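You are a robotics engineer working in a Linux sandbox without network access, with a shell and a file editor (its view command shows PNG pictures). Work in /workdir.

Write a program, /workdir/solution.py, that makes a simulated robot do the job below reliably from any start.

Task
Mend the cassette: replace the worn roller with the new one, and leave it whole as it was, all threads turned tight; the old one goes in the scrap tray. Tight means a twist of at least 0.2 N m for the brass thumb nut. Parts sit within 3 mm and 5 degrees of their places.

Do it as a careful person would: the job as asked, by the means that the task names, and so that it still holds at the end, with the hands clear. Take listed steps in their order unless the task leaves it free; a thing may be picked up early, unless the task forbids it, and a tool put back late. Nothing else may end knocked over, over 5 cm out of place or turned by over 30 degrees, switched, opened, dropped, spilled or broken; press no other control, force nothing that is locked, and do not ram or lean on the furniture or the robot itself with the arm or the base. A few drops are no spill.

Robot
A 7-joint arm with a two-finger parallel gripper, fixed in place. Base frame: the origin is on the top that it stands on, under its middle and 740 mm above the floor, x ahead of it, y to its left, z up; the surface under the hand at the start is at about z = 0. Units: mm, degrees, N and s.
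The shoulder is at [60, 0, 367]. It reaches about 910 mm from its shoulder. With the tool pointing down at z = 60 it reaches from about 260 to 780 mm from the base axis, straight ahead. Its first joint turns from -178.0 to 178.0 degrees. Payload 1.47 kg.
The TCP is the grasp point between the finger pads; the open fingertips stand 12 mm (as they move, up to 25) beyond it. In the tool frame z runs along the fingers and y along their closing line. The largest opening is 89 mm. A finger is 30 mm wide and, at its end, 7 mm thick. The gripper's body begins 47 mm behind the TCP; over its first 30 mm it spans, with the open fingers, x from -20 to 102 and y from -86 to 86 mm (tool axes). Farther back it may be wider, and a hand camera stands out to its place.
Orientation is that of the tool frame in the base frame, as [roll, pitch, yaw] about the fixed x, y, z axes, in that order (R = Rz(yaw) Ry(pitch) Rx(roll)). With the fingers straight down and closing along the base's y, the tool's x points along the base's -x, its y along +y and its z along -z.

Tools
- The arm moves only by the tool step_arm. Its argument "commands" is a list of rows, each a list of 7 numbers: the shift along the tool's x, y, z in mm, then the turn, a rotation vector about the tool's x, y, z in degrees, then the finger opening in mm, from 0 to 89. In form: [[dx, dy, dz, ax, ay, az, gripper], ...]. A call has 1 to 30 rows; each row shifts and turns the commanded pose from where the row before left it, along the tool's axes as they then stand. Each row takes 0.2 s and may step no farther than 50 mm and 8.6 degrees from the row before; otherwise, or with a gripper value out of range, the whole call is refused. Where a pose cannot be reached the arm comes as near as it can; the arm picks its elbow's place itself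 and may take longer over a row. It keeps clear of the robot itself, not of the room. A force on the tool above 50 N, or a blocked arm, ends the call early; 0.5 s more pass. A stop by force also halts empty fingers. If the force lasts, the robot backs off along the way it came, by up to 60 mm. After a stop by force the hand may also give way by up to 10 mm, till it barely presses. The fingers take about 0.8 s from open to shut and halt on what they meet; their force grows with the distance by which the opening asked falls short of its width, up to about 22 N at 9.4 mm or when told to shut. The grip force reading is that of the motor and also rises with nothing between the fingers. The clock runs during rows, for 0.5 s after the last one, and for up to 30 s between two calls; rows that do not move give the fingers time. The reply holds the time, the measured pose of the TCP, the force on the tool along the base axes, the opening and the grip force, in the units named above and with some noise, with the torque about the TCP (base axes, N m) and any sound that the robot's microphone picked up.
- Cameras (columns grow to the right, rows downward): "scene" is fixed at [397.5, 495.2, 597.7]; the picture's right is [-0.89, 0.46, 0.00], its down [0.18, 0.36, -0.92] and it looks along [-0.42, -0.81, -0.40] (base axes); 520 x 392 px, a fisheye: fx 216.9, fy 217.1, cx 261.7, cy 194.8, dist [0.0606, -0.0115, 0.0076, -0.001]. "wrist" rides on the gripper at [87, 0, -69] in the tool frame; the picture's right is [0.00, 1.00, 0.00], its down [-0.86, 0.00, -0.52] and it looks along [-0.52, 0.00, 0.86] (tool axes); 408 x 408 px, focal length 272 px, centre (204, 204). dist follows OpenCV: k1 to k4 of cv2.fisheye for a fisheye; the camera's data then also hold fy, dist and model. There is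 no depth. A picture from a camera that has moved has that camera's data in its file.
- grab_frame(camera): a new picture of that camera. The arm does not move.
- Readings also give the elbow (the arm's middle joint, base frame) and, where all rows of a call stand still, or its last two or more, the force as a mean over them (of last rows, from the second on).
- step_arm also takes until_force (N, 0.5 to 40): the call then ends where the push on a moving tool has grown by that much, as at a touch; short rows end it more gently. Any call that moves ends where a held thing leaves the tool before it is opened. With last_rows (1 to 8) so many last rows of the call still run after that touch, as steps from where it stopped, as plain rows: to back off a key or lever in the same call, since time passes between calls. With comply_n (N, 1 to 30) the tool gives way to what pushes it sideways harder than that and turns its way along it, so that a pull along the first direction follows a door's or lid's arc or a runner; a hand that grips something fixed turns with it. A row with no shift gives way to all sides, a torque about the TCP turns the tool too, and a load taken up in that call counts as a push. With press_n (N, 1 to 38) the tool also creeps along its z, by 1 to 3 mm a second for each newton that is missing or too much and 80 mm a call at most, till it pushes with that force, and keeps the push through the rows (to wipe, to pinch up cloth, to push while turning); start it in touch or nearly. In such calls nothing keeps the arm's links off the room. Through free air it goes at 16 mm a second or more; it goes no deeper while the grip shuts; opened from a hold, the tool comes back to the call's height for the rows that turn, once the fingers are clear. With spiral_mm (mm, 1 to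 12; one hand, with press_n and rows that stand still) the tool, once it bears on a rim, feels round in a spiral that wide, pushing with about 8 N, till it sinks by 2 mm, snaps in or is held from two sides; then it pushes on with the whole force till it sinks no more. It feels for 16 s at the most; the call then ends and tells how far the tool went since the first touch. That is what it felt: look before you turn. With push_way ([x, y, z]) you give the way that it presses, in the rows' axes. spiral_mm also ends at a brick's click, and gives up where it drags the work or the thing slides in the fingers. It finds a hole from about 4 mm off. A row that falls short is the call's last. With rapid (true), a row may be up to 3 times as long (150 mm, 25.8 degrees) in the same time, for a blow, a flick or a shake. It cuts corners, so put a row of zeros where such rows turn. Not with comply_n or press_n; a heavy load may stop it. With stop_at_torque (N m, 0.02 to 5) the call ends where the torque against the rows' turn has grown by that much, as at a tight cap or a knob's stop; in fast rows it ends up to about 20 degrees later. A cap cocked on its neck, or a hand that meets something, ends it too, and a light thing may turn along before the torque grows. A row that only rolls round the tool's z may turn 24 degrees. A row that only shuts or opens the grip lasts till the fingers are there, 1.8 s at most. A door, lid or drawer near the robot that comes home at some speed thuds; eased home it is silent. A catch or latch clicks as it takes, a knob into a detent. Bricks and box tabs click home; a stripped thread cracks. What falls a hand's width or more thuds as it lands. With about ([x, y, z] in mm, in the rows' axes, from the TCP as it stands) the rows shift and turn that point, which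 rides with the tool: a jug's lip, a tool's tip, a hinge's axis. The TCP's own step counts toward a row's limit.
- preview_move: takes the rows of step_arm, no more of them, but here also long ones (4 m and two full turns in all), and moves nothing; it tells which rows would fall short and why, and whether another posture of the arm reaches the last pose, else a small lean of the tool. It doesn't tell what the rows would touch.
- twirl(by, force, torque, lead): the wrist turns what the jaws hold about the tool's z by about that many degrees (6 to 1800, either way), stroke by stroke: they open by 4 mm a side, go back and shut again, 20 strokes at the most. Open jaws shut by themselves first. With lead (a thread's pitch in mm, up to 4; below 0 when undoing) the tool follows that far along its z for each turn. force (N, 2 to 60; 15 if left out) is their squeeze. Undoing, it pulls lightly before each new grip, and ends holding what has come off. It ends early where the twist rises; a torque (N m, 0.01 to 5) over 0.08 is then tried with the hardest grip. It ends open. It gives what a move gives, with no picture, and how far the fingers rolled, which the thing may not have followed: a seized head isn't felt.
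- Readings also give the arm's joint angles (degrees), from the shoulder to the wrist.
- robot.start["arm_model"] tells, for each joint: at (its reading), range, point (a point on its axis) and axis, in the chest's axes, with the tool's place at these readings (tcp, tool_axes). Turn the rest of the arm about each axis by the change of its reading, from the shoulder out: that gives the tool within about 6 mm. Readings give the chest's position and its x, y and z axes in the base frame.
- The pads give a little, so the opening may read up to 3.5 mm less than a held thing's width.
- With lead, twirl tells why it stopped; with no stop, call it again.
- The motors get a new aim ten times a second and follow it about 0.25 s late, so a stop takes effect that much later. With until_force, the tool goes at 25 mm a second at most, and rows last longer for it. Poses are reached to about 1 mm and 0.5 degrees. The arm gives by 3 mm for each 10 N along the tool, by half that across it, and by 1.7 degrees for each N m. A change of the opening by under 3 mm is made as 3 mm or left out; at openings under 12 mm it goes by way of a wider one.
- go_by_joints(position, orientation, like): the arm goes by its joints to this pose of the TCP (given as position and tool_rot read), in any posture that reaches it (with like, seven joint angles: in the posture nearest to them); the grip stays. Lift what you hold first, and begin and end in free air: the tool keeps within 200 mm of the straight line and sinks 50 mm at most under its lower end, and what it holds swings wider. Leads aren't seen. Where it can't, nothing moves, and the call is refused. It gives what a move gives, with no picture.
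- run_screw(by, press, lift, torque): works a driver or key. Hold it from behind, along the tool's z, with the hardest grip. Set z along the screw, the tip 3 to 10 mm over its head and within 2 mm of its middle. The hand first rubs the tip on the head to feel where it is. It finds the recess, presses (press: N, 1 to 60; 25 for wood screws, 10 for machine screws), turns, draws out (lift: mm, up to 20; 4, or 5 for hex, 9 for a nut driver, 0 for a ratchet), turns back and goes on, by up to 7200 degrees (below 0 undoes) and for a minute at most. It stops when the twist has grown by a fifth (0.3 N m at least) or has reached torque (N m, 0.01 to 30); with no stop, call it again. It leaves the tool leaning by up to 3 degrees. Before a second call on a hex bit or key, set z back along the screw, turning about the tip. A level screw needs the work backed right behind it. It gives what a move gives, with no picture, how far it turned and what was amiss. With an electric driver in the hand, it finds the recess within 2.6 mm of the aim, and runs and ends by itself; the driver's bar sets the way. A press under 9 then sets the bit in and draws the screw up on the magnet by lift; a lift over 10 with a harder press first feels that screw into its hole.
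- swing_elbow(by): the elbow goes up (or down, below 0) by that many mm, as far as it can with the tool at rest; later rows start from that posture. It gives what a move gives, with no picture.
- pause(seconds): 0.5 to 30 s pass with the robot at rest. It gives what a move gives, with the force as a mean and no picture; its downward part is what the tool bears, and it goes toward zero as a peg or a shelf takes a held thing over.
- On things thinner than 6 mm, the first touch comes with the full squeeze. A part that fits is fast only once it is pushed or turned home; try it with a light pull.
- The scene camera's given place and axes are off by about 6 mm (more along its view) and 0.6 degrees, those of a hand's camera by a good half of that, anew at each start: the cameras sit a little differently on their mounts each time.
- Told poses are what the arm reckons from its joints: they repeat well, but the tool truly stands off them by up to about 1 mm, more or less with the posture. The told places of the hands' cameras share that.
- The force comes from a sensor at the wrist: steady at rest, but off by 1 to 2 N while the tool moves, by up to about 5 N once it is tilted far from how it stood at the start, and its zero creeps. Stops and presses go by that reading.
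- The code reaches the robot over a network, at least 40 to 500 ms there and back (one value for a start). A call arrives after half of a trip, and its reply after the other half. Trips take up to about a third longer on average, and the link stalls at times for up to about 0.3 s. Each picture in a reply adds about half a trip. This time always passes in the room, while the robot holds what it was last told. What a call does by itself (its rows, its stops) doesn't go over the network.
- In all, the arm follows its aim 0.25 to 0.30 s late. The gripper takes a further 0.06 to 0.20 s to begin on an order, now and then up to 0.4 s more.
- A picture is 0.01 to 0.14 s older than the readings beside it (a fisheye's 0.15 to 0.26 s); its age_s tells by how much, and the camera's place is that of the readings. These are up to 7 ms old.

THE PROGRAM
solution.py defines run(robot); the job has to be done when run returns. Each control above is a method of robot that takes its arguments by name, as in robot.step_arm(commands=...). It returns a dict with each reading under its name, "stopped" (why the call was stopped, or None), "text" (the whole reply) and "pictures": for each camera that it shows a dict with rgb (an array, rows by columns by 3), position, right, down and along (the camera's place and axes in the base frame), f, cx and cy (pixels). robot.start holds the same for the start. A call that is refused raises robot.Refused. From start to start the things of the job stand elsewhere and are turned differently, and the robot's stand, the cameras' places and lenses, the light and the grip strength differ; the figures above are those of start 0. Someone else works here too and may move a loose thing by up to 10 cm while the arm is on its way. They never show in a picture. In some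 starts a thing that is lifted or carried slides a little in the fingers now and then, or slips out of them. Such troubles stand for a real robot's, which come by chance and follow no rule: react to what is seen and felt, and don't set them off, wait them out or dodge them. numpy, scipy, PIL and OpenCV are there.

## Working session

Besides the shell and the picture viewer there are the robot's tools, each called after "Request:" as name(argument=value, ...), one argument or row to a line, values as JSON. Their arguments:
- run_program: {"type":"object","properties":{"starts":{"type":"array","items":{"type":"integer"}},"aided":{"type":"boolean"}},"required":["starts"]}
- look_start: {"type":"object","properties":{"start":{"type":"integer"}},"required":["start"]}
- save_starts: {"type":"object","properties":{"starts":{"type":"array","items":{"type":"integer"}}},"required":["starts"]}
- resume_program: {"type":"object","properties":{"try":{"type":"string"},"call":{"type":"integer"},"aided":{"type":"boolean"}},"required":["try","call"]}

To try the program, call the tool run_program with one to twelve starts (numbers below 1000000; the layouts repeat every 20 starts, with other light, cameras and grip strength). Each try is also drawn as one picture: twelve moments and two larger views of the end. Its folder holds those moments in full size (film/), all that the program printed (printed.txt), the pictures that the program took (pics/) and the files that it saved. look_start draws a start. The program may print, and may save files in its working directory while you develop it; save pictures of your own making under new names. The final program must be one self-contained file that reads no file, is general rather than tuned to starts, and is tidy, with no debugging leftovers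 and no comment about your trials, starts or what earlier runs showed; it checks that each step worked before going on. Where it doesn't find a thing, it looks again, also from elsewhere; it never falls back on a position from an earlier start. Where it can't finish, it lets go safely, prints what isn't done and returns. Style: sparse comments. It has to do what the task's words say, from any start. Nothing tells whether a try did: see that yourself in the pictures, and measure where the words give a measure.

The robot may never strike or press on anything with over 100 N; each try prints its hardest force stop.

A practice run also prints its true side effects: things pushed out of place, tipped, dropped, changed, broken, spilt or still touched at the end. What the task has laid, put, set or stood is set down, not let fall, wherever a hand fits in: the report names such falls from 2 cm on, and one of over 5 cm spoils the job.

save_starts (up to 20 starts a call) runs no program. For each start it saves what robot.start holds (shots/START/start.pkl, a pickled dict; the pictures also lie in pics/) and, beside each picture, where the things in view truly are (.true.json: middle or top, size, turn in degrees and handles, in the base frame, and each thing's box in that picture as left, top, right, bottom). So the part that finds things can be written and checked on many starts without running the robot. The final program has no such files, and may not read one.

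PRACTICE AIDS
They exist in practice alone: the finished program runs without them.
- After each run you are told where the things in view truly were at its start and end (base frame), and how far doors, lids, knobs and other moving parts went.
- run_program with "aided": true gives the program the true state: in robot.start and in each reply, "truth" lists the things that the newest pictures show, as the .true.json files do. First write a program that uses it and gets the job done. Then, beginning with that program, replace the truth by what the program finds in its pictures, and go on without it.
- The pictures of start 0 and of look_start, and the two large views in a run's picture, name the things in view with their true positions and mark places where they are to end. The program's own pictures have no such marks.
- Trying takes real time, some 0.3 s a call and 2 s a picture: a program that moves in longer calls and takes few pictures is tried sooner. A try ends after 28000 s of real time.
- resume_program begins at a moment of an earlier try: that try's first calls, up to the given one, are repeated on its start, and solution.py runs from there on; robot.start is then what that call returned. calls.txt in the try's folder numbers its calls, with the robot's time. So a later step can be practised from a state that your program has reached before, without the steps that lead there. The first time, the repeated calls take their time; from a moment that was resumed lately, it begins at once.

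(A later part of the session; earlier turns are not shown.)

```bash
cd /workdir; cat src/c_arm.py
```

```text
SHOULDER = np.array([60.0, 0.0, 367.0])
FLIP = pose(turn=(180, 0, 0))
OPEN, SHUT_TIP = 89.0, 24.3


def raised(frame, by):
    return pose((0, 0, by)) @ frame


def at_height(frame, z):
    return raised(frame, z - frame[2, 3])


def azimuth(frame):
    return np.degrees(np.arctan2(frame[1, 3] - SHOULDER[1], frame[0, 3] - SHOULDER[0]))


def wrist_of(tool):
    """Where the wrist is, seen from the shoulder."""
    return apply(tool, (0, 0, -247)) - SHOULDER


def within_reach(tool, pivot=None):
    """Leans the tool about the pivot, as far as is needed to keep the elbow a little bent."""
    pivot = tool if pivot is None else pivot
    bearing = flat(*pivot[:3, 3], azimuth(pivot))
    for lean in range(36):
        leaning = bearing @ pose(turn=(0, -lean, 0))
        result = leaning @ inverse(bearing) @ tool
        if np.linalg.norm(wrist_of(result) - 76 * leaning[:3, 0]) < 638:
            break
    return result


class Arm:
    """Moves the tool by absolute poses; aim is the commanded pose that the rows build on."""

    def __init__(self, robot):
        self.robot, self.reading = robot, robot.start
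        self.aim, self.doubt, self.turn_trust = self.pose, 0.05, 0.2
        self.opening, self.load, self.load_width = OPEN, None, 0.0

    @property
    def pose(self):
        frame = pose(self.reading['position'])
        frame[:3, :3] = Rotation.from_euler('xyz', self.reading['tool_rot'], degrees=True).as_matrix()
        return frame

    @property
    def wrist_angle(self):
        return self.reading['joint angles'][6]

    @property
    def force(self):
        return np.array(self.reading.get('mean force', self.reading['wrist_force']), float)

    def shift_rows(self, down=0.0, count=1):
        return [[0, 0, down / count, 0, 0, 0, self.opening]] * count

    def roll_rows(self, angle, step=24.0):
        count = int(np.ceil(abs(angle) / step))
        return [[0, 0, 0, 0, 0, angle / count, self.opening] for _ in range(count)]

    def grip_rows(self, opening):
        self.opening = opening
        return self.shift_rows()

    def run(self, rows, free=False, **options):
        """Runs the rows and tells whether they were stopped. Moves in free air correct the aim."""
        start = self.aim[:3, 3].copy()
        self.reading = self.robot.step_arm(commands=[[float(value) for value in row] for row in rows], **options)
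        for row in rows:
            self.aim = self.aim @ pose(row[:3], row[3:6])
        way, told = self.aim[:3, 3] - start, self.pose
        error = inverse(self.aim) @ told
        stopped = bool(self.reading['stopped'])
        if stopped and 'until_force' in options and way @ way > 0.1 and np.linalg.norm(turn_of(error)) < 1:
            self.aim[:3, 3] = start + way * ((told[:3, 3] - start) @ way) / (way @ way)
            self.doubt += 0.1
        elif stopped or np.linalg.norm(error[:3, 3]) > 5:
            self.aim, self.doubt, self.turn_trust, stopped = told, 0.2, 0.5, True
        elif free:
            self.doubt += 0.005 + (0.002 * np.linalg.norm(way)) ** 2
            trust = self.doubt / (self.doubt + 0.14)
            self.aim = self.aim @ pose(trust * error[:3, 3], self.turn_trust * turn_of(error))
            self.doubt *= 1 - trust
            self.turn_trust = max(0.12, self.turn_trust / (1 + self.turn_trust))
        if self.load is not None and self.reading['width'] < self.load_width - 6:
            raise Dropped()
        return stopped

    def grip(self, opening):
        if opening != self.opening:
            self.run(self.grip_rows(opening))

    def roll_to(self, wrist_angle):
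        if abs(wrist_angle - self.wrist_angle) > 1:
            self.run(self.roll_rows(wrist_angle - self.wrist_angle), free=True)

    def raise_elbow(self):
        """Long rolls of the wrist let the elbow sag sideways."""
        wrist, elbow = wrist_of(self.aim), self.reading['elbow'] - SHOULDER
        aside = np.cross(wrist, (0, 0, 1))
        if abs(elbow @ aside) > 110 * np.linalg.norm(aside):
            self.reading = self.robot.swing_elbow(by=400)

    def wrist_angle_at(self, goal):
        swing = wrap(azimuth(goal) - azimuth(self.aim))
        return wrap(self.wrist_angle + swing - yaw_of(goal) + yaw_of(self.aim))

    def path(self, goal, step):
        """Poses along the straight way, bent round the base, turning as the wrist allows."""
        start, end = self.aim[:3, 3], goal[:3, 3]
        turn = self.wrist_angle + wrap(azimuth(goal) - azimuth(self.aim)) - self.wrist_angle_at(goal)
        lean = turn_of(flat(0, 0, 0, -turn) @ goal @ inverse(self.aim))
        points = np.linspace(start, end, 100) - SHOULDER
        radii = np.linalg.norm(points[:, :2], axis=1)
        points[:, :2] *= np.maximum(1.0, min(300, radii[0], radii[-1]) / radii)[:, None]
        lengths = np.append(0, np.cumsum(np.linalg.norm(np.diff(points, axis=0), axis=1) + 1e-9))
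        count = int(np.ceil(max(lengths[-1] / step, (abs(turn) + np.linalg.norm(lean)) / 7.5)))
        frames = []
        for part in np.arange(1, count + 1) / count:
            frame = flat(0, 0, 0, part * turn) @ pose(turn=part * lean) @ self.aim
            frame[:3, 3] = SHOULDER + [np.interp(part * lengths[-1], lengths, axis) for axis in points.T]
            frames.append(frame)
        return frames

    def line(self, goal, step, **options):
        """Goes to the goal in steps of this length; True if it was stopped."""
        while True:
            chain = [self.aim] + self.path(goal, step)
            changes = [inverse(before) @ after for before, after in zip(chain, chain[1:31])]
            if self.run([[*change[:3, 3], *turn_of(change), self.opening] for change in changes], True, **options):
                return True
            if len(chain) <= 31:
                return False

    def go(self, goal):
        for _ in range(2):
            if not self.line(goal, 25.0 if self.load else 42.0):
                return
            self.raise_elbow()
        if np.linalg.norm(self.pose[:3, 3] - goal[:3, 3]) > 10:
            raise Failed('the arm could not get where it had to')

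    def feel(self, goal, step=1.5, force=3.5):
        """Creeps towards the goal; True if it touched something on the way."""
        return self.line(goal, step, until_force=force)
```

```bash
cd /workdir; sed -n 1,330p src/d_job.py
```

```text
SURVEY_Z, SEARCH_Z, NEAR_Z, LOOK_Z, EMPTY_Z = 420.0, 300.0, 200.0, 160.0, 122.0
OVER_CASSETTE, OVER_WALL, OVER_RIM, LANE_Y = 82.0, 60.0, 49.0, 95.0
HAND = np.array([(110, -25, -70), (110, 25, -70), (60, -50, -70), (60, 50, -70),
                 (0, -88, -60), (0, 88, -60), (-30, 0, -60), (0, 0, -250)])
NUDGES = [(0, 0), (-1.3, 0), (1.3, 0), (0, 1.3), (0, -1.3), (-1.5, 1.5), (1.5, -1.5), (-1.5, -1.5), (1.5, 1.5)]
STROKE, THREAD, THREAD_PITCH, TIGHT = 288.0, 6.0, 1.0, 0.2


def held_pose(x, z, pitch=0.0, roll=0.0):
    """A part's pose in the tool frame."""
    return pose((x, 0, z), (0, pitch, 0)) @ pose(turn=(180 + roll, 0, 0))


def between_pads(kind, frame):
    """The shifts and the pitch that the pads leave to a part given in the tool frame."""
    along = frame[:3, kind.axis]
    pitch = np.degrees(np.arctan2(-along[2], along[0])) - (90 if kind is NUT else 0)
    return frame[0, 3], frame[2, 3], wrap(pitch + 20, 180) - 20


class Job:
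    def __init__(self, robot):
        self.robot, self.arm = robot, Arm(robot)
        self.camera = self.cassette = self.ground = self.held = self.slot = self.free_side = None
        self.nuts, self.bars, self.parts, self.places, self.twists = [], [], [], {}, {}
        self.worn, self.new, self.tray = Part('worn roller', WORN), Part('new roller', ROLLER), Part('tray', TRAY)

    @property
    def table(self):
        return self.cassette[2, 3]

    def local(self, frame):
        return apply(inverse(self.cassette), frame[:3, 3])

    def on_cassette(self, frame, margin=0.0):
        return (np.abs(self.local(frame)[:2]) < np.add(CASSETTE_HALF, margin)).all()

    def others(self, part):
        return [other for other in self.parts if other is not part and other.frame is not None]

    def room_at(self, frame):
        return self.ground.at(self.ground.room, frame[None, :3, 3])[0]

    # Looking

    def picture(self):
        return self.robot.grab_frame(camera='wrist')['pictures']['wrist']

    def look_from(self, tool):
        self.arm.grip(OPEN)
        self.travel(tool)
        return View(self.picture(), self.camera)

    def pictures_around(self):
        pictures = []
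        for angle in np.array([135, 45, -45, -135]) * (1 if self.arm.wrist_angle > 0 else -1):
            self.arm.roll_to(angle)
            pictures.append(self.picture())
        return pictures

    def look_around(self, place, z):
        self.arm.grip(OPEN)
        post = flat(*SHOULDER[:2], z, azimuth(place)) @ pose((np.clip(apart(place, pose(SHOULDER)), 270, 720), 0, 0))
        self.travel(within_reach(post @ flat(0, 0, 0, -np.clip(self.arm.wrist_angle, -100, 100)) @ FLIP))
        return [View(picture, self.camera) for picture in self.pictures_around()]

    def look_along(self, cassette, z):
        return [self.look_from(self.best_tool(cassette @ flat(x, 0, z), (90, -90))) for x in (-70, 70)]

    def survey(self):
        """Finds the cassette and calibrates the camera on it; gives the wide and the close views."""
        arm = self.arm
        arm.grip(OPEN)
        arm.go(within_reach(at_height(arm.aim, SURVEY_Z)))
        pictures = self.pictures_around()
        self.camera = Camera(pictures)
        wide = [View(picture, self.camera) for picture in pictures]
        score, cassette = find_cassette(wide)
        bearings = sorted(range(-100, 101, 50), key=lambda bearing: abs(bearing - azimuth(arm.aim)))
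        while score < 0.6:
            if not bearings:
                raise Failed('the cassette was not found')
            wide += self.look_around(flat(*SHOULDER, bearings.pop(0)) @ pose((420, 0, 0)), SURVEY_Z)
            score, cassette = find_cassette(wide)
        wide += self.look_around(cassette, SURVEY_Z)
        cassette = find_cassette(wide)[1]
        close = []
        for z in (170, 200, 230):
            close += self.look_around(cassette, z) + self.look_along(cassette, z)
            self.cassette = calibrate(close, self.camera, cassette)
            if self.cassette is not None:
                self.cassette = calibrate(close, self.camera, at_height(self.cassette, self.touch_nut()))
            if self.cassette is not None:
                return wide, close
        raise Failed('the pins and studs of the cassette were not seen')

    def touch_nut(self):
        """The table's height, from a touch on a nut with shut fingers."""
        top = self.best_tool(self.cassette @ flat(0, BAR_Y, NUT_TOP + SHUT_TIP), (0, 180))
        self.arm.grip(0)
        self.travel(raised(top, 40))
        if not (self.arm.feel(raised(top, 6), 3) or self.arm.feel(raised(top, -20), 1)):
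            raise Failed('no nut was felt where it was seen')
        height = self.arm.pose[2, 3] - SHUT_TIP - NUT_TOP
        self.arm.go(raised(top, 40))
        return height

    def no_other(self, part, frame):
        return all(np.linalg.norm((frame - other.frame)[:3, 3]) > 12 for other in self.others(part))

    def spot(self, part, views, near, radius):
        """The part's pose if it lies flat on the table."""
        return locate(part.kind, views, at_height(near, self.table), radius,
                      lambda frame: not self.on_cassette(frame) and self.no_other(part, frame))

    def sight(self, part, views, near):
        """The part's pose however it lies."""
        if part.kind is TRAY:
            return self.spot(part, views, near, 300)
        known = [other.body for other in self.others(part)]
        return locate_anyhow(part.kind, views, at_height(near, self.table), 150 + part.kind.half[0], known,
                             lambda frame: self.room_at(frame) > -25 and self.no_other(part, frame))

    def search(self, part):
        """Looks for a part from higher up, first where it last was and then all round."""
        last = self.cassette if part.frame is None else part.frame
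        posts = [self.cassette @ flat(x, y, 0) for x in (0, 220, -220, 440, -440) for y in (0, -180, 180, -360, 360)]
        posts = [post for post in posts if 230 < apart(post, pose(SHOULDER)) < 740 and self.room_at(post) > 0]
        for post in [last] + sorted(posts, key=lambda post: apart(post, last)):
            views = self.look_around(post, self.table + SEARCH_Z)
            frame = self.spot(part, views, post, 400)
            if frame is None:
                frame = self.sight(part, views, post)
            if frame is not None:
                return frame
        raise Failed('the %s was not found' % part.name)

    def lies_flat(self, part):
        top = part.body[:, 2].max() - self.table
        return abs(top - 2 * part.kind.rest) < 2.5 and not self.on_cassette(part.frame)

    def find(self, part):
        """Updates the part's pose from close by and gives the last view, or None if it is not there."""
        for _ in range(5):
            expected, frame = part.frame, None
            if self.lies_flat(part):
                z = self.table + (220 if part.kind is TRAY else LOOK_Z)
                views = [self.look_from(within_reach(at_height(self.plan_grip(part)[0], z)))]
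                frame = self.spot(part, views, expected, 150)
            if frame is None:
                views = self.look_around(expected, self.table + (NEAR_Z if self.room_at(expected) > 70 else SEARCH_Z))
                frame = self.sight(part, views, expected)
            if frame is None:
                return None
            part.frame = frame
            if apart(frame, expected) < (20 if len(views) == 1 else 60):
                return views[-1]
        return None

    # Moving

    def crowding(self, tool):
        """How near the hand comes to the big things and, where it is low, to the cassette."""
        if self.ground is None:
            return 0.0
        points = apply(tool, HAND)
        low = points[:, 2] < self.table + 105
        return (np.maximum(40 - self.ground.at(self.ground.room, points), 0).sum()
                + np.maximum(-self.ground.at(self.ground.from_cassette, points), 0)[low].sum() * 0.2)

    def inconvenience(self, tool):
        wrist = abs(self.arm.wrist_angle_at(tool))
        turning = abs(wrap(yaw_of(tool) - yaw_of(self.arm.aim)))
        stretch = abs(np.hypot(*wrist_of(tool)[:2]) - 400)
        return 0.03 * (wrist + turning) + 2 * max(wrist - 125, 0) + 0.2 * stretch + self.crowding(tool)

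    def best_tool(self, frame, turns, held=FLIP):
        """Of the tool poses that put a held part at the frame, turned so, the most convenient."""
        tools = [frame @ flat(0, 0, 0, turn) @ inverse(held) for turn in turns]
        return within_reach(min(tools, key=self.inconvenience), frame)

    def hang(self, tool):
        """How far the load reaches below the TCP."""
        return tool[2, 3] - apply(tool @ held_pose(*self.held), self.arm.load.kind.body)[:, 2].min()

    def clear_height(self, goal):
        """The least height for the way to the goal. Rollers pass low over the wall at their slot."""
        arm = self.arm
        if arm.load is None:
            return self.table + EMPTY_Z
        way = np.linspace(self.local(arm.aim), self.local(goal), 30)[:, :2]
        over = (np.abs(way) < np.add(CASSETTE_HALF, 30)).all(axis=1) & (np.abs(way[:, 0] - self.slot) > 12)
        low = arm.load.kind.body is TREAD and not over.any()
        return self.table + (OVER_WALL if low else OVER_CASSETTE) + self.hang(arm.aim)

    def above(self, goal):
        return within_reach(at_height(goal, self.clear_height(goal)))

    def travel(self, goal):
        """Rises, crosses and sinks to the goal; past big things it goes by the cassette's line."""
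        arm = self.arm
        height = max(arm.aim[2, 3], goal[2, 3], 0 if self.cassette is None else self.clear_height(goal))
        if apart(goal, arm.aim) > 6 or abs(wrap(yaw_of(goal) - yaw_of(arm.aim))) > 5:
            if height > arm.aim[2, 3] + 3:
                arm.go(within_reach(at_height(arm.aim, height)))
            if arm.load is None:
                arm.raise_elbow()
            if height < SEARCH_Z - 20 and self.is_tight(goal):
                height = max(height, self.clear_height(self.cassette @ flat(-self.slot, 0, 0)))
                arm.go(within_reach(at_height(arm.aim, height)))
                for end in (arm.aim, goal):
                    if abs(self.local(end)[1]) > 60:
                        arm.go(within_reach(at_height(pose(-self.local(end)[1] * self.cassette[:3, 1]) @ end, height)))
            if height > goal[2, 3] + 3:
                arm.go(within_reach(at_height(goal, height)))
        arm.go(goal)

    def is_tight(self, goal):
        """Whether the straight way takes the hand nearer to big things than it is at either end."""
        if self.ground is None:
            return False
        room = [self.ground.at(self.ground.room, apply(tool, HAND)).min()
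                for tool in [self.arm.aim] + self.arm.path(goal, 20)]
        return min(room) < min(room[0], room[-1], 20) - 10

    def rise(self):
        """Draws back along the fingers."""
        aim = self.arm.aim
        self.arm.go(aim @ pose((0, 0, max(self.clear_height(aim) - aim[2, 3], 0) / aim[2, 2])))

    # Picking up

    def heights(self, part, points):
        """The height of what is known to stand at these points, the part itself apart."""
        slots = [slot for slot in SLOTS if slot != self.slot]
        heights = self.table + cassette_height(apply(inverse(self.cassette), points), slots)
        for other in self.others(part):
            offsets = apply(inverse(flat(*other.frame[:3, 3], yaw_of(other.frame))), points)[:, :2]
            heights[(np.abs(offsets) < other.kind.half).all(axis=1)] = other.body[:, 2].max()
        return heights

    def plan_grip(self, part, view=None):
        """The best tool pose and opening to take the part from above as it lies."""
        kind, frame = part.kind, part.frame
        along = frame[:3, kind.axis]
        headings = np.degrees(np.arctan2(along[1], along[0])) + np.array([0, 180])
        if abs(along[2]) > 0.96:
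            headings = yaw_of(self.cassette) + np.arange(0, 360, 15)
        shifts = np.array([0, 1, -1, 2, -2]) * (30 if kind is BAR else 4)

        def cost(option):
            tool, opening, shift = option
            feet = apply(tool, grid((-15, -5, 5, 15), np.add.outer((-opening / 2 - 8, opening / 2), (0, 4, 8)).ravel(), 0))
            blocked = max(self.heights(part, feet).max() - (tool[2, 3] - SHUT_TIP), 0)
            unknown = 0.0
            if view is not None and self.lies_flat(part):
                feet[:, 2] = self.table + 4
                unknown = sample(view.mask['thing'], view.project(feet)[None]).sum()
            camera_down = between_pads(kind, inverse(tool) @ frame)[2] > 20
            return (60 * min(blocked, 12) + 4 * unknown + 150 * camera_down + 25 * (shift != 0) + 0.5 * abs(shift)
                    - 5 * opening + self.inconvenience(tool))

        options = []
        for heading in headings:
            for shift in shifts:
                middle = frame @ pose((shift, 0, 0)) if kind is BAR else flat(*frame[:3, 3], heading) @ pose((shift, 0, 0))
                tool = flat(*middle[:3, 3], heading) @ inverse(held_pose(0, kind.hold))
                options += [(tool, kind.width + slack, shift) for slack in (12, 5)]
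        tool, opening, _ = min(options, key=cost)
        return within_reach(tool, frame), opening

    def close_on(self, part, tool, opening):
        """Grips the part from above; False if something was in the way or the width is wrong."""
        arm, kind = self.arm, part.kind
        arm.grip(opening)
        self.travel(within_reach(at_height(tool, max(self.table + EMPTY_Z, tool[2, 3] + 30))))
        if arm.feel(raised(tool, 12), 5, 5) or arm.feel(tool, 2, 5):
            arm.go(raised(arm.aim, 1))
        if arm.aim[2, 3] - tool[2, 3] < min(kind.rest, 6):
            arm.grip(0)
            width = arm.reading['width']
            x, z, pitch = between_pads(kind, inverse(arm.pose) @ part.frame)
            if abs(width - kind.width) < 2.5:
                self.held = x, z, pitch, 0.0
                return True
            if abs(width - 2 * kind.rest) < 2.5:
                self.held = x, z, pitch * (kind is BAR), 90.0
                return True
            arm.grip(opening)
        self.rise()
        return False

    def lift(self, part):
        """Lifts the gripped part; lets it be and gives False if it is caught on something."""
        arm, start = self.arm, self.arm.aim.copy()
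        arm.load, arm.load_width = part, arm.reading['width']
        caught = self.on_cassette(part.frame, 30) and arm.feel(raised(start, part.kind.engage + 4), 3, 10)
        if caught:
            arm.feel(start)
            self.let_go()
        else:
            self.rise()
        return not caught

    def take_from_seat(self, part):
        if part.kind is NUT:
            return self.unscrew(part)
        tool = self.best_tool(raised(part.seat, part.kind.hold), (0, 180))
        return self.close_on(part, tool, part.kind.width + 12) and self.lift(part)

    def pick_up(self, part):
        """Takes the part from wherever it is. One that was lost over its seat may have fallen in."""
        felt = False
        for _ in range(8):
            if part.frame is part.seat:
                if self.take_from_seat(part):
                    return
                part.frame, felt = part.seat.copy(), True
                continue
            view = self.find(part)
            if view is None:
                part.frame = part.seat if apart(part.frame, part.seat) < 45 and not felt else self.search(part)
            elif self.close_on(part, *self.plan_grip(part, view)) and self.lift(part):
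                return
        raise Failed('the %s could not be picked up' % part.name)

    def held_well(self, part):
        return (np.abs(np.subtract(self.held, (0, part.kind.hold, 0, 0))) < (*part.kind.play, 1)).all()
```

```bash
cd /workdir; sed -n 330,640p src/d_job.py
```

```text
        return (np.abs(np.subtract(self.held, (0, part.kind.hold, 0, 0))) < (*part.kind.play, 1)).all()

    def measure_held(self, part):
        """Updates the part's place between the pads from a picture; False if it is not clear."""
        kind, tool = part.kind, self.arm.pose
        x, z, pitch, roll = self.held
        if roll or abs(pitch) > 25 or abs(x) > 20:
            return False
        view = View(self.picture(), self.camera, np.zeros_like(self.camera.fingers))
        outlines = kind.outlines + list(kind.marks)

        def fit(start, leeway):
            frame, met = fit_outlines([view], outlines, tool @ held_pose(*start), leeway, (9, 6, 4, 2.5, 2))
            return between_pads(kind, inverse(tool) @ frame), met

        def good(met):
            return met[1] > 0.8 if kind.body is TREAD else met[0] > 0.4 and met[1] > 0.35 and met.sum() > 1.4

        held, met = fit(self.held, (3, 1, 3, 0, 3, 1))
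        if not good(met):
            starts = [(x + dx, z + dz, pitch + dp) for dx in (0, -5, 5) for dz in (0, 5, 10) for dp in (0, -10, 10)]
            held, met = max((fit(start, (4, 1, 4, 0, 8, 1)) for start in starts), key=lambda result: result[1].sum())
        if not good(met):
            return False
        if abs(held[1] - z) < 1.5 and abs(held[2] - pitch) < (1 if kind is BAR else 4):
            held = fit(self.held, (3, 1, 0, 0, 0, 1))[0]
        self.held = (*held, 0.0)
        return True

    # Putting

    def let_go(self):
        self.arm.load = None
        self.arm.grip(self.arm.load_width + 11)
        self.rise()

    def lower(self, part, tool, floor):
        """Lowers the part until it rests on the floor and lets go; False if something is in the way."""
        arm = self.arm
        tool = at_height(tool, floor + self.hang(tool))
        touched = arm.feel(raised(tool, 15), 5) or arm.feel(raised(tool, -10))
        if not touched or arm.pose[2, 3] - tool[2, 3] > 7:
            self.rise()
            return False
        rests = arm.pose @ held_pose(*self.held)
        part.frame = flat(*rests[:2, 3], floor + part.kind.rest, yaw_of(rests))
        self.let_go()
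        return True

    def free_place(self, part, near, avoid=()):
        reserved = [Part(other.name, other.kind, frame) for other, frame in self.places.items() if other is not part]
        return self.ground.place_for(part.kind, near, self.others(part) + reserved + list(avoid))

    def park(self, part):
        """Sets the part down on bare mat. One that is held askew is tipped so that it falls flat."""
        blocked = []
        for _ in range(3):
            if blocked or part not in self.places:
                self.places[part] = self.free_place(part, self.arm.aim, blocked)
            self.measure_held(part)
            x, z, pitch, roll = self.held
            turns = (0, 180) if part.kind is BAR else range(0, 360, 30)
            tool = self.best_tool(self.places[part], turns, held_pose(x, z, np.clip(pitch, -38, 15), min(roll, 35)))
            self.travel(self.above(tool))
            if self.lower(part, tool, self.table):
                return True
            blocked.append(Part(part.name, part.kind, self.places[part]))
        raise Failed('the %s could not be put down' % part.name)

    def insert(self, part):
        """Lowers the held part into its seat, feeling round if it is blocked; True once it is in."""
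        arm, kind = self.arm, part.kind
        if not self.held_well(part):
            return False
        tool = self.best_tool(part.seat, range(0, 360, 30) if kind is NUT else (0, 180), held_pose(*self.held))
        seat = flat(*part.seat[:2, 3], part.seat[2, 3] + THREAD * (kind is NUT), yaw_of(tool))
        aside = self.local(arm.aim)[1]
        gate = pose(np.copysign(LANE_Y, aside) * self.cassette[:3, 1]) @ tool
        if kind is ROLLER and abs(aside) > LANE_Y - 10 and self.crowding(self.above(gate)) < 40 and not self.is_tight(gate):
            self.travel(self.above(gate))
        self.travel(self.above(tool))
        for dx, dy in NUDGES:
            if not (self.measure_held(part) and self.held_well(part)):
                break
            trial = seat @ pose((dx, dy, 0)) @ inverse(held_pose(*self.held))
            arm.go(raised(trial, kind.engage + 4))
            arm.feel(raised(trial, -3), 1.2, 4)
            if arm.pose[2, 3] - trial[2, 3] < 2.5:
                part.frame = part.seat
                return True
            arm.go(at_height(arm.aim, trial[2, 3] + kind.engage + 4))
        self.rise()
        return False

    def seat(self, part):
        done = self.insert(part)
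        if done:
            self.let_go()
        return done

    def lay_in_tray(self, roller):
        """Takes the roller round by the cassette's free side and sets it down in the tray."""
        arm = self.arm
        self.measure_held(roller)
        x, z, _, _ = self.held
        tool = self.best_tool(self.tray.frame, range(0, 360, 90), held_pose(x, z))
        for frame in (arm.aim, tool):
            shift = self.free_side * LANE_Y - self.local(frame)[1]
            if shift * self.free_side > 0:
                self.travel(self.above(pose(shift * self.cassette[:3, 1]) @ frame))
        if apart(tool, arm.aim) > 150:
            self.travel(self.above(tool))
        arm.go(at_height(tool, self.table + OVER_RIM + self.hang(tool)))
        return self.lower(roller, tool, self.table + TRAY_FLOOR)

    def attempt(self, part, put):
        """Picks the part up and puts it; False if it had to be parked instead or slipped out."""
        arm = self.arm
        try:
            self.pick_up(part)
            if put(part):
                return True
            self.park(part)
        except Dropped:
            part.frame = raised(arm.pose @ held_pose(*self.held), 10)
            self.let_go()
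        return False

    def bring(self, part, put):
        if not any(self.attempt(part, put) for _ in range(8)):
            raise Failed('the %s could not be brought to its place' % part.name)

    # Threads

    def centre_on(self, nut, height):
        """Sets the open fingers round the nut on its stud; False if something is in the way."""
        self.arm.grip(NUT.width + 11)
        self.arm.raise_elbow()
        tool = flat(*nut.seat[:2, 3], nut.seat[2, 3] + height + NUT.hold, yaw_of(self.arm.aim)) @ FLIP
        return not self.arm.feel(tool, 2, 6)

    def has_nut(self):
        return abs(self.arm.reading['width'] - NUT.width) < 3

    def unscrew(self, nut):
        """Undoes the nut, with a light pull after each stroke, and lifts it off; False if it is not there."""
        arm, height = self.arm, 0.0
        arm.grip(NUT.width + 11)
        self.travel(self.above(self.best_tool(nut.seat, range(0, 360, 30))))
        for _ in range(16):
            if not self.centre_on(nut, height):
                break
            unloaded = arm.force[2]
            rows = arm.roll_rows(STROKE / 2 - arm.wrist_angle) + arm.grip_rows(0) + arm.roll_rows(-STROKE)
            arm.run(rows + arm.shift_rows(-3.2) + arm.shift_rows(0, 2))
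            if not self.has_nut():
                break
            height = min(height + THREAD_PITCH * STROKE / 360, THREAD + 0.4)
            self.held = (0.0, NUT.hold + height - THREAD, 0.0, 0.0)
            if arm.force[2] - unloaded > -3.5:
                if self.lift(nut):
                    return True
            else:
                arm.run(arm.shift_rows(arm.aim[2, 3] - nut.seat[2, 3] - NUT.hold - height) + arm.grip_rows(NUT.width + 11))
        arm.grip(NUT.width + 11)
        self.rise()
        return False

    def screw_on(self, nut):
        """Starts the held nut on its stud, runs it down and tightens it; False if it does not run true."""
        arm, height, tries = self.arm, THREAD, 0
        if not self.insert(nut):
            return False
        arm.load, self.twists[nut] = None, 0.0
        for _ in range(16):
            self.centre_on(nut, height)
            arm.roll_to(-STROKE / 2)
            stopped = arm.run(arm.grip_rows(0) + arm.shift_rows(1.0) + arm.roll_rows(STROKE, 12), stop_at_torque=0.1)
            if not self.has_nut():
                raise Dropped()
            height = max(height - THREAD_PITCH * STROKE / 360, 0.0)
            if stopped:
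                self.twists[nut] = max(self.twists[nut], self.tighten(nut, height))
                tries += 1
            if self.twists[nut] > TIGHT + 0.04:
                break
        self.let_go()
        if tries and height < 2:
            return True
        self.pick_up(nut)
        return False

    def tighten(self, nut, height):
        """Turns in small steps and gives the greatest twist; it comes in waves as the pads creep."""
        arm = self.arm
        self.centre_on(nut, height)
        arm.roll_to(np.clip(arm.wrist_angle, -100, 60))
        unloaded, peak = arm.reading['moment'][2], 0.0
        arm.grip(0)
        for _ in range(36):
            arm.run(arm.roll_rows(2))
            peak = max(peak, arm.reading['moment'][2] - unloaded)
            if peak > TIGHT + 0.08:
                break
        return peak

    # The steps

    def look_over(self):
        wide, close = self.survey()
        cassette = self.cassette
        self.ground = Ground(wide, cassette)
        self.slot = worn_slot(close, cassette)
        if self.slot is None:
            raise Failed('no roller looks worn')
        self.free_side = max((1, -1), key=lambda side: self.room_at(cassette @ flat(0, side * 130, 0)))
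        for y in (self.free_side * BAR_Y, -self.free_side * BAR_Y):
            self.nuts.append(Part('thumb nut', NUT, seat=cassette @ flat(0, y, NUT_TOP - NUT.rest)))
            self.bars.append(Part('keeper bar', BAR, seat=cassette @ flat(0, y, BAR_TOP - BAR.rest)))
        self.worn.seat = self.new.seat = cassette @ flat(self.slot, 0, AXLE_Z, 90)
        self.parts = self.nuts + self.bars + [self.worn]
        for part in self.parts:
            part.frame = part.seat
        for part in (self.new, self.tray):
            part.frame = self.spot(part, wide, cassette, 550)
            if part.frame is None:
                part.frame = self.search(part)
            self.parts.append(part)
        for part in self.bars[::-1] + self.nuts:
            self.places[part] = self.free_place(part, cassette @ flat(0, self.free_side * BAR_Y, 0))

    def take_off(self, parts):
        for part in parts:
            self.bring(part, self.park)

    def put_on(self, parts, put):
        for part in parts[::-1]:
            self.bring(part, put)
            self.places.pop(part, None)

    def tray_is_filled(self):
        for _ in range(3):
            view = self.find(self.tray)
            if view is not None:
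                inside = Plan(at_height(self.tray.frame, self.table + TRAY_FLOOR + ROLLER_RADIUS), 46, 2.0)
                return inside.share([view], 'plain')[0].mean() > 0.1
            self.tray.frame = self.search(self.tray)
        raise Failed('the tray was not found')

    def scrap(self):
        for _ in range(8):
            if self.tray_is_filled() and self.worn.frame is not self.worn.seat:
                self.parts.remove(self.worn)
                return
            self.attempt(self.worn, self.lay_in_tray)
        raise Failed('the worn roller could not be brought to the tray')

    def inspect(self):
        views = self.look_along(self.cassette, NEAR_Z)
        if min(self.twists.values()) < TIGHT:
            raise Failed('a thumb nut took a twist of only %.2f N m' % min(self.twists.values()))
        if not all(any(find_hole(view, self.cassette @ pose(mark), 3) is not None for view in views) for mark in MARKS):
            raise Failed('a bar or nut does not look seated')
        if worn_slot(views, self.cassette) is not None:
            raise Failed('the rollers do not look alike')

    def steps(self):
        return [('find the parts', self.look_over),
                ('take off the thumb nuts', lambda: self.take_off(self.nuts)),
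                ('take off the keeper bars', lambda: self.take_off(self.bars)),
                ('put the worn roller in the tray', self.scrap),
                ('put in the new roller', lambda: self.put_on([self.new], self.seat)),
                ('put back the keeper bars', lambda: self.put_on(self.bars, self.seat)),
                ('screw on the thumb nuts', lambda: self.put_on(self.nuts, self.screw_on)),
                ('check the cassette', self.inspect)]

    def withdraw(self):
        """Puts down what is still held, on bare mat or else right there, and takes the hand clear."""
        arm = self.arm
        if arm.load is not None:
            try:
                self.park(arm.load)
            except (Failed, Dropped, self.robot.Refused):
                arm.load = None
                arm.feel(at_height(arm.aim, self.table), 4)
        arm.grip(max(arm.opening, min(arm.reading['width'] + 11, OPEN)))
        arm.line(within_reach(at_height(arm.aim, max(arm.aim[2, 3], NEAR_Z))), 25)


def run(robot):
    job = Job(robot)
    steps = job.steps()
    try:
        while steps:
            steps[0][1]()
            steps.pop(0)
        print('Done. Twists: %.2f and %.2f N m.' % tuple(job.twists.values()))
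    except (Failed, robot.Refused) as error:
        print('Stopped: %s. Not done: %s.' % (error, '; '.join(name for name, _ in steps)))
    job.withdraw()
```

```bash
cd /workdir; cat src/z_dev.py; cat lg.sh; cat tl.py; cat t_held.py; cat t_elbow.py; cat mont.py; ls runs runs/016*
```

```text
# ---- dev hooks ----
import pickle as _pickle, time as _time, traceback as _tb, sys as _sys
np.set_printoptions(precision=2, suppress=True, linewidth=250)
_LOG = []
_INJECT = {}
_SEED = 0
def _log(*a):
    with open('log.txt', 'a') as f: print(*a, file=f)
class _Spy:
    def __init__(s, robot):
        s._r = robot; s.start = robot.start; s.Refused = robot.Refused; s.calls = [('start', {}, robot.start)]; s.truth = None
        s.job = None; s.budget = None; s.count = {}; s.rng = np.random.default_rng(int(robot.start['pictures']['wrist']['rgb'].sum()) + _SEED)
    def inject(s, name, kw):
        arm = s.job.arm if s.job else None
        if not _INJECT or arm is None or name != 'step_arm': return None
        if arm.load is None:
            s.budget = None; return None
        if s.budget is None:
            key = (arm.load, s.job.phase); n = s.count.get(key, 0)
            p = _INJECT.get(arm.load.name.split()[-1], 0) if n == 0 else 0
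            s.count[key] = n + 1
            s.budget = (s.rng.uniform(5, 130) if s.job.phase == 'off' or s.rng.random() < 0.3 else -s.rng.uniform(3, 110)) if s.rng.random() < p else 1e9
        rows = kw['commands']; frame = arm.aim.copy()
        for k, row in enumerate(rows):
            before = frame; frame = frame @ pose(row[:3], row[3:6]); length = np.linalg.norm(row[:3])
            if s.budget >= 0:
                hit = s.budget < length; part = s.budget / max(length, 1e-9); s.budget -= length
            else:
                d0, d1 = (np.linalg.norm((f @ held_pose(*s.job.held))[:3, 3] - arm.load.seat[:3, 3]) - 12 for f in (before, frame))
                hit = d1 < -s.budget; part = np.clip((d0 + s.budget) / max(d0 - d1, 1e-9), 0, 1)
            if hit:
                s.budget = 1e9; w = min(arm.load_width + 8, 89)
                k2 = max(k - 1, 0)
                new = rows[:k2] + [r[:6] + [w] for r in rows[k2:k + 2]] + [[0] * 6 + [w]] * 2
                s._r.step_arm(commands=new[:30], **({'until_force': kw['until_force']} if 'until_force' in kw else {}))
                r = dict(s._r.step_arm(commands=[[0, 0, -12, 0, 0, 0, w], [0] * 6 + [w]]))
                r['width'] = 0.0; r['stopped'] = 'INJECTED drop'; kw.pop('until_force', None)
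                _log('INJECT', arm.load.name, s.job.phase, 'at', s.job.local(before @ held_pose(*s.job.held)).round() * (1, s.job.free_side, 1))
                arm.doubt = 1; s.force_told = True
                return r
    def __getattr__(s, name):
        def call(**kw):
            fr = _sys._getframe(1); names = []
            while fr and len(names) < 7:
                if fr.f_code.co_name not in ('run', 'line', '_w', '<lambda>', 'steps', 'bring', 'attempt', '<genexpr>', '<listcomp>', 'take_off', 'put_on', '<module>') and fr.f_globals is globals(): names.append(fr.f_code.co_name)
                fr = fr.f_back
            r = s.inject(name, kw) or getattr(s._r, name)(**kw)
            keep = dict(r)
            if 'pictures' in r and r['pictures']:
                keep['pictures'] = {k: {**v, 'rgb': cv2.imencode('.png', v['rgb'])[1]} for k, v in r['pictures'].items()}
            s.calls.append((name, kw, keep))
            n = len(s.calls) - 1; where = '<'.join(names)
            if name == 'grab_frame':
                s.truth = r.get('truth')
                _log(n, 'PIC', where, [(t['name'][:6], t['centre'], t['yaw'], t['tilt']) for t in (s.truth or []) if 'centre' in t and t['name'].startswith(('brass', 'keeper', 'worn', 'roller')) and t['name'] != 'roller stand' and not (t['name'] == 'roller' and t['centre'][2] == 44)] if 'around' not in where else '')
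            elif 'position' in r:
                _log(n, 't%.0f' % r['time'], where, len(kw.get('commands', [])), r['position'], r['tool_rot'], 'F', r.get('mean force', r['wrist_force']), 'M', r['moment'][2], 'w', r['width'], r['grip_force'], 'j', [int(j) for j in r['joint angles']], (r['stopped'] or '')[:110], *[l for l in r['text'].split('\n') if 'sound' in l.lower() or 'heard' in l.lower()])
            else:
                _log(n, name, where, r['text'][:400])
            return r
        return call
def _fmt(x):
    if isinstance(x, np.ndarray) and x.shape == (4, 4): return '<%s y%.1f X%s Z%s>' % (x[:3, 3].round(1), yaw_of(x), x[:3, 0], x[:3, 2]) if x[2, 2] < 0.999 and x[2, 2] > -0.999 else '<%s y%.1f>' % (x[:3, 3].round(1), yaw_of(x))
    if isinstance(x, Part): return x.name
    if isinstance(x, (tuple, list)): return '(' + ','.join(_fmt(y) for y in x[:4]) + ')'
    if isinstance(x, float): return '%.2f' % x
    return type(x).__name__ if isinstance(x, (View, Kind)) or callable(x) else str(x)
def _wrap(cls, name):
    f = getattr(cls, name)
    def _w(self, *a, **k):
        t = _time.process_time()
        try: r = f(self, *a, **k)
        except Exception as e:
            _log('  ##', name, _fmt(a[:1]), 'RAISED', repr(e)); raise
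        _log('  ##', name, _fmt(a[:1]), '->', _fmt(r), 'held', _fmt(getattr(self, 'held', None)), 'cpu %.1f' % (_time.process_time() - t))
        return r
    setattr(cls, name, _w)
for _n in 'touch_nut spot sight search close_on lift measure_held lower insert unscrew screw_on tighten attempt tray_is_filled free_place inspect drag'.split():
    if hasattr(Job, _n): _wrap(Job, _n)
_init = Job.__init__
def _init2(self, robot):
    _init(self, robot); robot.job = self; self.phase = 'off'
Job.__init__ = _init2
_put_on = Job.put_on
def _put_on2(self, *a):
    self.phase = 'on'; return _put_on(self, *a)
Job.put_on = _put_on2
_arun = Arm.run
def _arun2(self, *a, **k):
    try: return _arun(self, *a, **k)
    except Dropped:
        if self.reading['stopped'] == 'INJECTED drop': self.aim = self.pose
        raise
Arm.run = _arun2
_sight = Job.sight
def _sight2(self, part, views, near):
    r = _sight(self, part, views, near)
    T = [t for t in (self.robot.truth or []) if 'centre' in t and t['name'].split()[-1] == part.name.split()[-1] and (t['name'] == 'worn roller') == (part.kind is WORN)]
    T = [t for t in T if self.no_other(part, pose(t['centre'])) and not (t['name'] == 'roller' and abs(t['centre'][2] - 44) < 1 and abs(self.local(pose(t['centre']))[0] - self.slot) > 20)]
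    _log('SIGHT', len(self.robot.calls) - 1, part.name, 'truth', [((self.local(pose(t['centre'])) * (1, self.free_side, 1)).round().tolist(), round(wrap(t['yaw'] - yaw_of(self.cassette))), t['tilt']) for t in T], 'err', None if r is None else min([(r[:3, 3] - t['centre']).round(1).tolist() for t in T] or [[]], key=np.linalg.norm))
    _SIGHTS.append(dict(n=len(self.robot.calls) - 1, name=part.name, near=near, truth=T, mount=self.camera.mount, cassette=self.cassette, slot=self.slot, others=[(o.name, o.frame) for o in self.others(part)], room=self.ground.room.astype(np.float16)))
    return r
_SIGHTS = []
Job.sight = _sight2
_run = run
def run(robot):
    spy = _Spy(robot)
    try:
        _run(spy)
    except Exception:
        _log(_tb.format_exc()); print(_tb.format_exc()[-600:])
    finally:
        _pickle.dump(spy.calls, open('calls.pkl', 'wb')); _pickle.dump(_SIGHTS, open('sights.pkl', 'wb'))
#!/bin/bash
# lg.sh RUN from to : compact log lines by call number
awk -v a=$2 -v b=${3:-99999} '/^[0-9]+ /{n=$1} n>=a && n<=b' runs/$1/log.txt | sed -E -e 's/ held .* cpu/ cpu/' -e 's/; the commanded pose.*//' -e 's/the force on the tool changed by as much as was asked/TOUCH/' -e 's/(PIC [a-z_<]*) .*/\1/' -e 's/<pick_up//; s/picture<//; s/pictures_around<//' | grep -vE '^[0-9]+ (PIC|t[0-9]+ roll_to<)look_around|^[0-9]+ PIC look_around' | cut -c1-${W:-190}
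import sys,pickle,time,json,glob; sys.path.insert(0,'src')
import numpy as np,cv2
np.set_printoptions(precision=2,suppress=True,linewidth=200)
def load(run,n):
    b=f'runs/{run}/pics/{n:03d}_wrist'
    d=json.load(open(b+'.json')); d['rgb']=cv2.imread(b+'.png')[...,::-1].copy(); return d
def nums(run): return [int(f.split('/')[-1].split('_')[0]) for f in sorted(glob.glob(f'runs/{run}/pics/*wrist.png'))]
def calls(run):
    c=pickle.load(open(f'runs/{run}/calls.pkl','rb'))
    for _,_,r in c:
        for k,v in (r.get('pictures') or {}).items():
            if v['rgb'].ndim!=3: v['rgb']=cv2.imdecode(v['rgb'],1)
    return c
from tl import *
from clean import *
import re
def camera_of(run):
    c=calls(run); log=open(f'runs/{run}/log.txt').read().split('\n')
    pics=[(i,r['pictures']['wrist']) for i,(n,_,r) in enumerate(c) if n=='grab_frame']
    cam=Camera([p for _,p in pics[:4]])
    end=[int(l.split()[0]) for l in log if 'touch_nut' in l and not l.startswith(' ')][0]
    pre=[View(p,cam) for i,p in pics if i<end]
    wide=[v for v in pre if v.told[2,3]>400]; close=[v for v in pre if v.told[2,3]<400]
    cas=calibrate(close,cam,find_cassette(wide)[1])
    h=float([l for l in log if '## touch_nut' in l][0].split('->')[1].split()[0])
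    cas=calibrate(close,cam,raised(cas,h))
    return c,log,cam,cas
def tool_at(c,i):
    while 'position' not in c[i][2]: i-=1
    r=c[i][2]; f=pose(r['position']); f[:3,:3]=Rotation.from_euler('xyz',r['tool_rot'],degrees=True).as_matrix(); return f
def draw(p,v,fr,outs,K=2,half=110,centre=None):
    c=v.project(fr[:3,3]) if centre is None else np.array(centre,float)
    M=np.float32([[1/K,0,c[0]-half],[0,1/K,c[1]-half]])
    t=cv2.warpAffine(p['rgb'][...,::-1],M,(2*half*K,2*half*K),flags=cv2.WARP_INVERSE_MAP|cv2.INTER_CUBIC).copy()
    t=(255*(t/255)**.7).astype(np.uint8)
    for o in outs:
        e=find_edges(v,fr,o,2)
        if e is None: continue
        for q in (v.project(apply(fr,e[0]))-c+half)*K: cv2.circle(t,(int(round(q[0])),int(round(q[1]))),1,(0,0,255),-1)
        for q,k in zip((e[2]-c+half)*K,e[3]):
            if k>7: cv2.circle(t,(int(round(q[0])),int(round(q[1]))),1,(0,255,0),-1)
    return t
if __name__=='__main__':
    data=[]
    for run in sys.argv[1:]:
        c,log,cam,cas=camera_of(run)
        for k,l in enumerate(log):
            if 'PIC picture<measure_held' in l:
                i=int(l.split()[0]); name=re.search(r'\((.*?)\)',log[k+1]).group(1)
                prev=[x for x in log[:k] if '##' in x and 'held (' in x][-1]
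                held=eval(re.search(r'held (\(.*?\))',prev).group(1))
                data.append(dict(run=run,i=i,name=name,held=held,pic=c[i][2]['pictures']['wrist'],tool=tool_at(c,i),cam=cam,truth=c[i][2].get('truth'),ok='True' in log[k+1]))
    pickle.dump(data,open('tmp/held.pkl','wb')); print(len(data))
from tl import *
from clean import *
import sys
def swivel(r):
    R=Rotation.from_euler('xyz',r['tool_rot'],degrees=True).as_matrix()
    w=np.array(r['position'])-247*R[:,2]-SHOULDER; e=np.array(r['elbow'])-SHOULDER
    n=w/np.linalg.norm(w); up=np.array([0,0,1.])-n[2]*n; up/=np.linalg.norm(up); side=np.cross(n,up)
    return np.degrees(np.arctan2(e@side,e@up))
if __name__=='__main__':
  for run in sys.argv[1:]:
    c=pickle.load(open(f'runs/{run}/calls.pkl','rb'))
    s=[(swivel(r),r['elbow'][2],r['joint angles'][0],r['joint angles'][2]) for _,_,r in c if 'elbow' in r]
    print(run,' '.join('%d/%d'%(x[0],x[2]) for x in s[::12]),'minz',min(x[1] for x in s))
import sys,cv2,numpy as np,glob,os
def mont(files,out,cols=3,scale=1.5):
    ims=[]
    for f in files:
        im=cv2.imread(f); im=cv2.resize(im,(int(408*scale),int(408*scale)),interpolation=cv2.INTER_CUBIC)
        cv2.putText(im,os.path.basename(f)[:-4],(5,20),0,.6,(0,255,255),2); ims.append(im)
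    while len(ims)%cols: ims.append(ims[0]*0)
    cv2.imwrite(out,np.vstack([np.hstack(ims[i:i+cols]) for i in range(0,len(ims),cols)]))
if __name__=='__main__':
    d=sys.argv[1]; a,b=int(sys.argv[2]),int(sys.argv[3])
    cols=int(sys.argv[4]) if len(sys.argv)>4 else 3; sc=float(sys.argv[5]) if len(sys.argv)>5 else 1.5
    fs=sorted(glob.glob(d+'/pics/*wrist.png')); print(len(fs))
    mont(fs[a:b],'tmp/m.png',cols,sc)
runs:
002_start12
003_start12
004_start12
005_start12
006_start12
007_start12
008_start12
009_start12
010_start0
010_start1
010_start13
010_start14
010_start6
010_start8
011_start0
011_start1
011_start2
011_start3
011_start4
011_start5
011_start6
011_start7
011_start8
011_start9
013_start12
013_start19
014_start0
014_start10
014_start12
014_start15
014_start19
014_start2
014_start5
014_start6
015_start15
015_start4
016_start10
016_start2
016_start5
016_start6

runs/016_start10:
calls.pkl
calls.txt
film
film.png
log.txt
pics
printed.txt
sights.pkl
solution.py

runs/016_start2:
calls.pkl
calls.txt
film
film.png
log.txt
pics
printed.txt
sights.pkl
solution.py

runs/016_start5:
calls.pkl
calls.txt
film
film.png
log.txt
pics
printed.txt
sights.pkl
solution.py

runs/016_start6:
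calls.pkl
calls.txt
film
film.png
log.txt
pics
printed.txt
sights.pkl
solution.py
```

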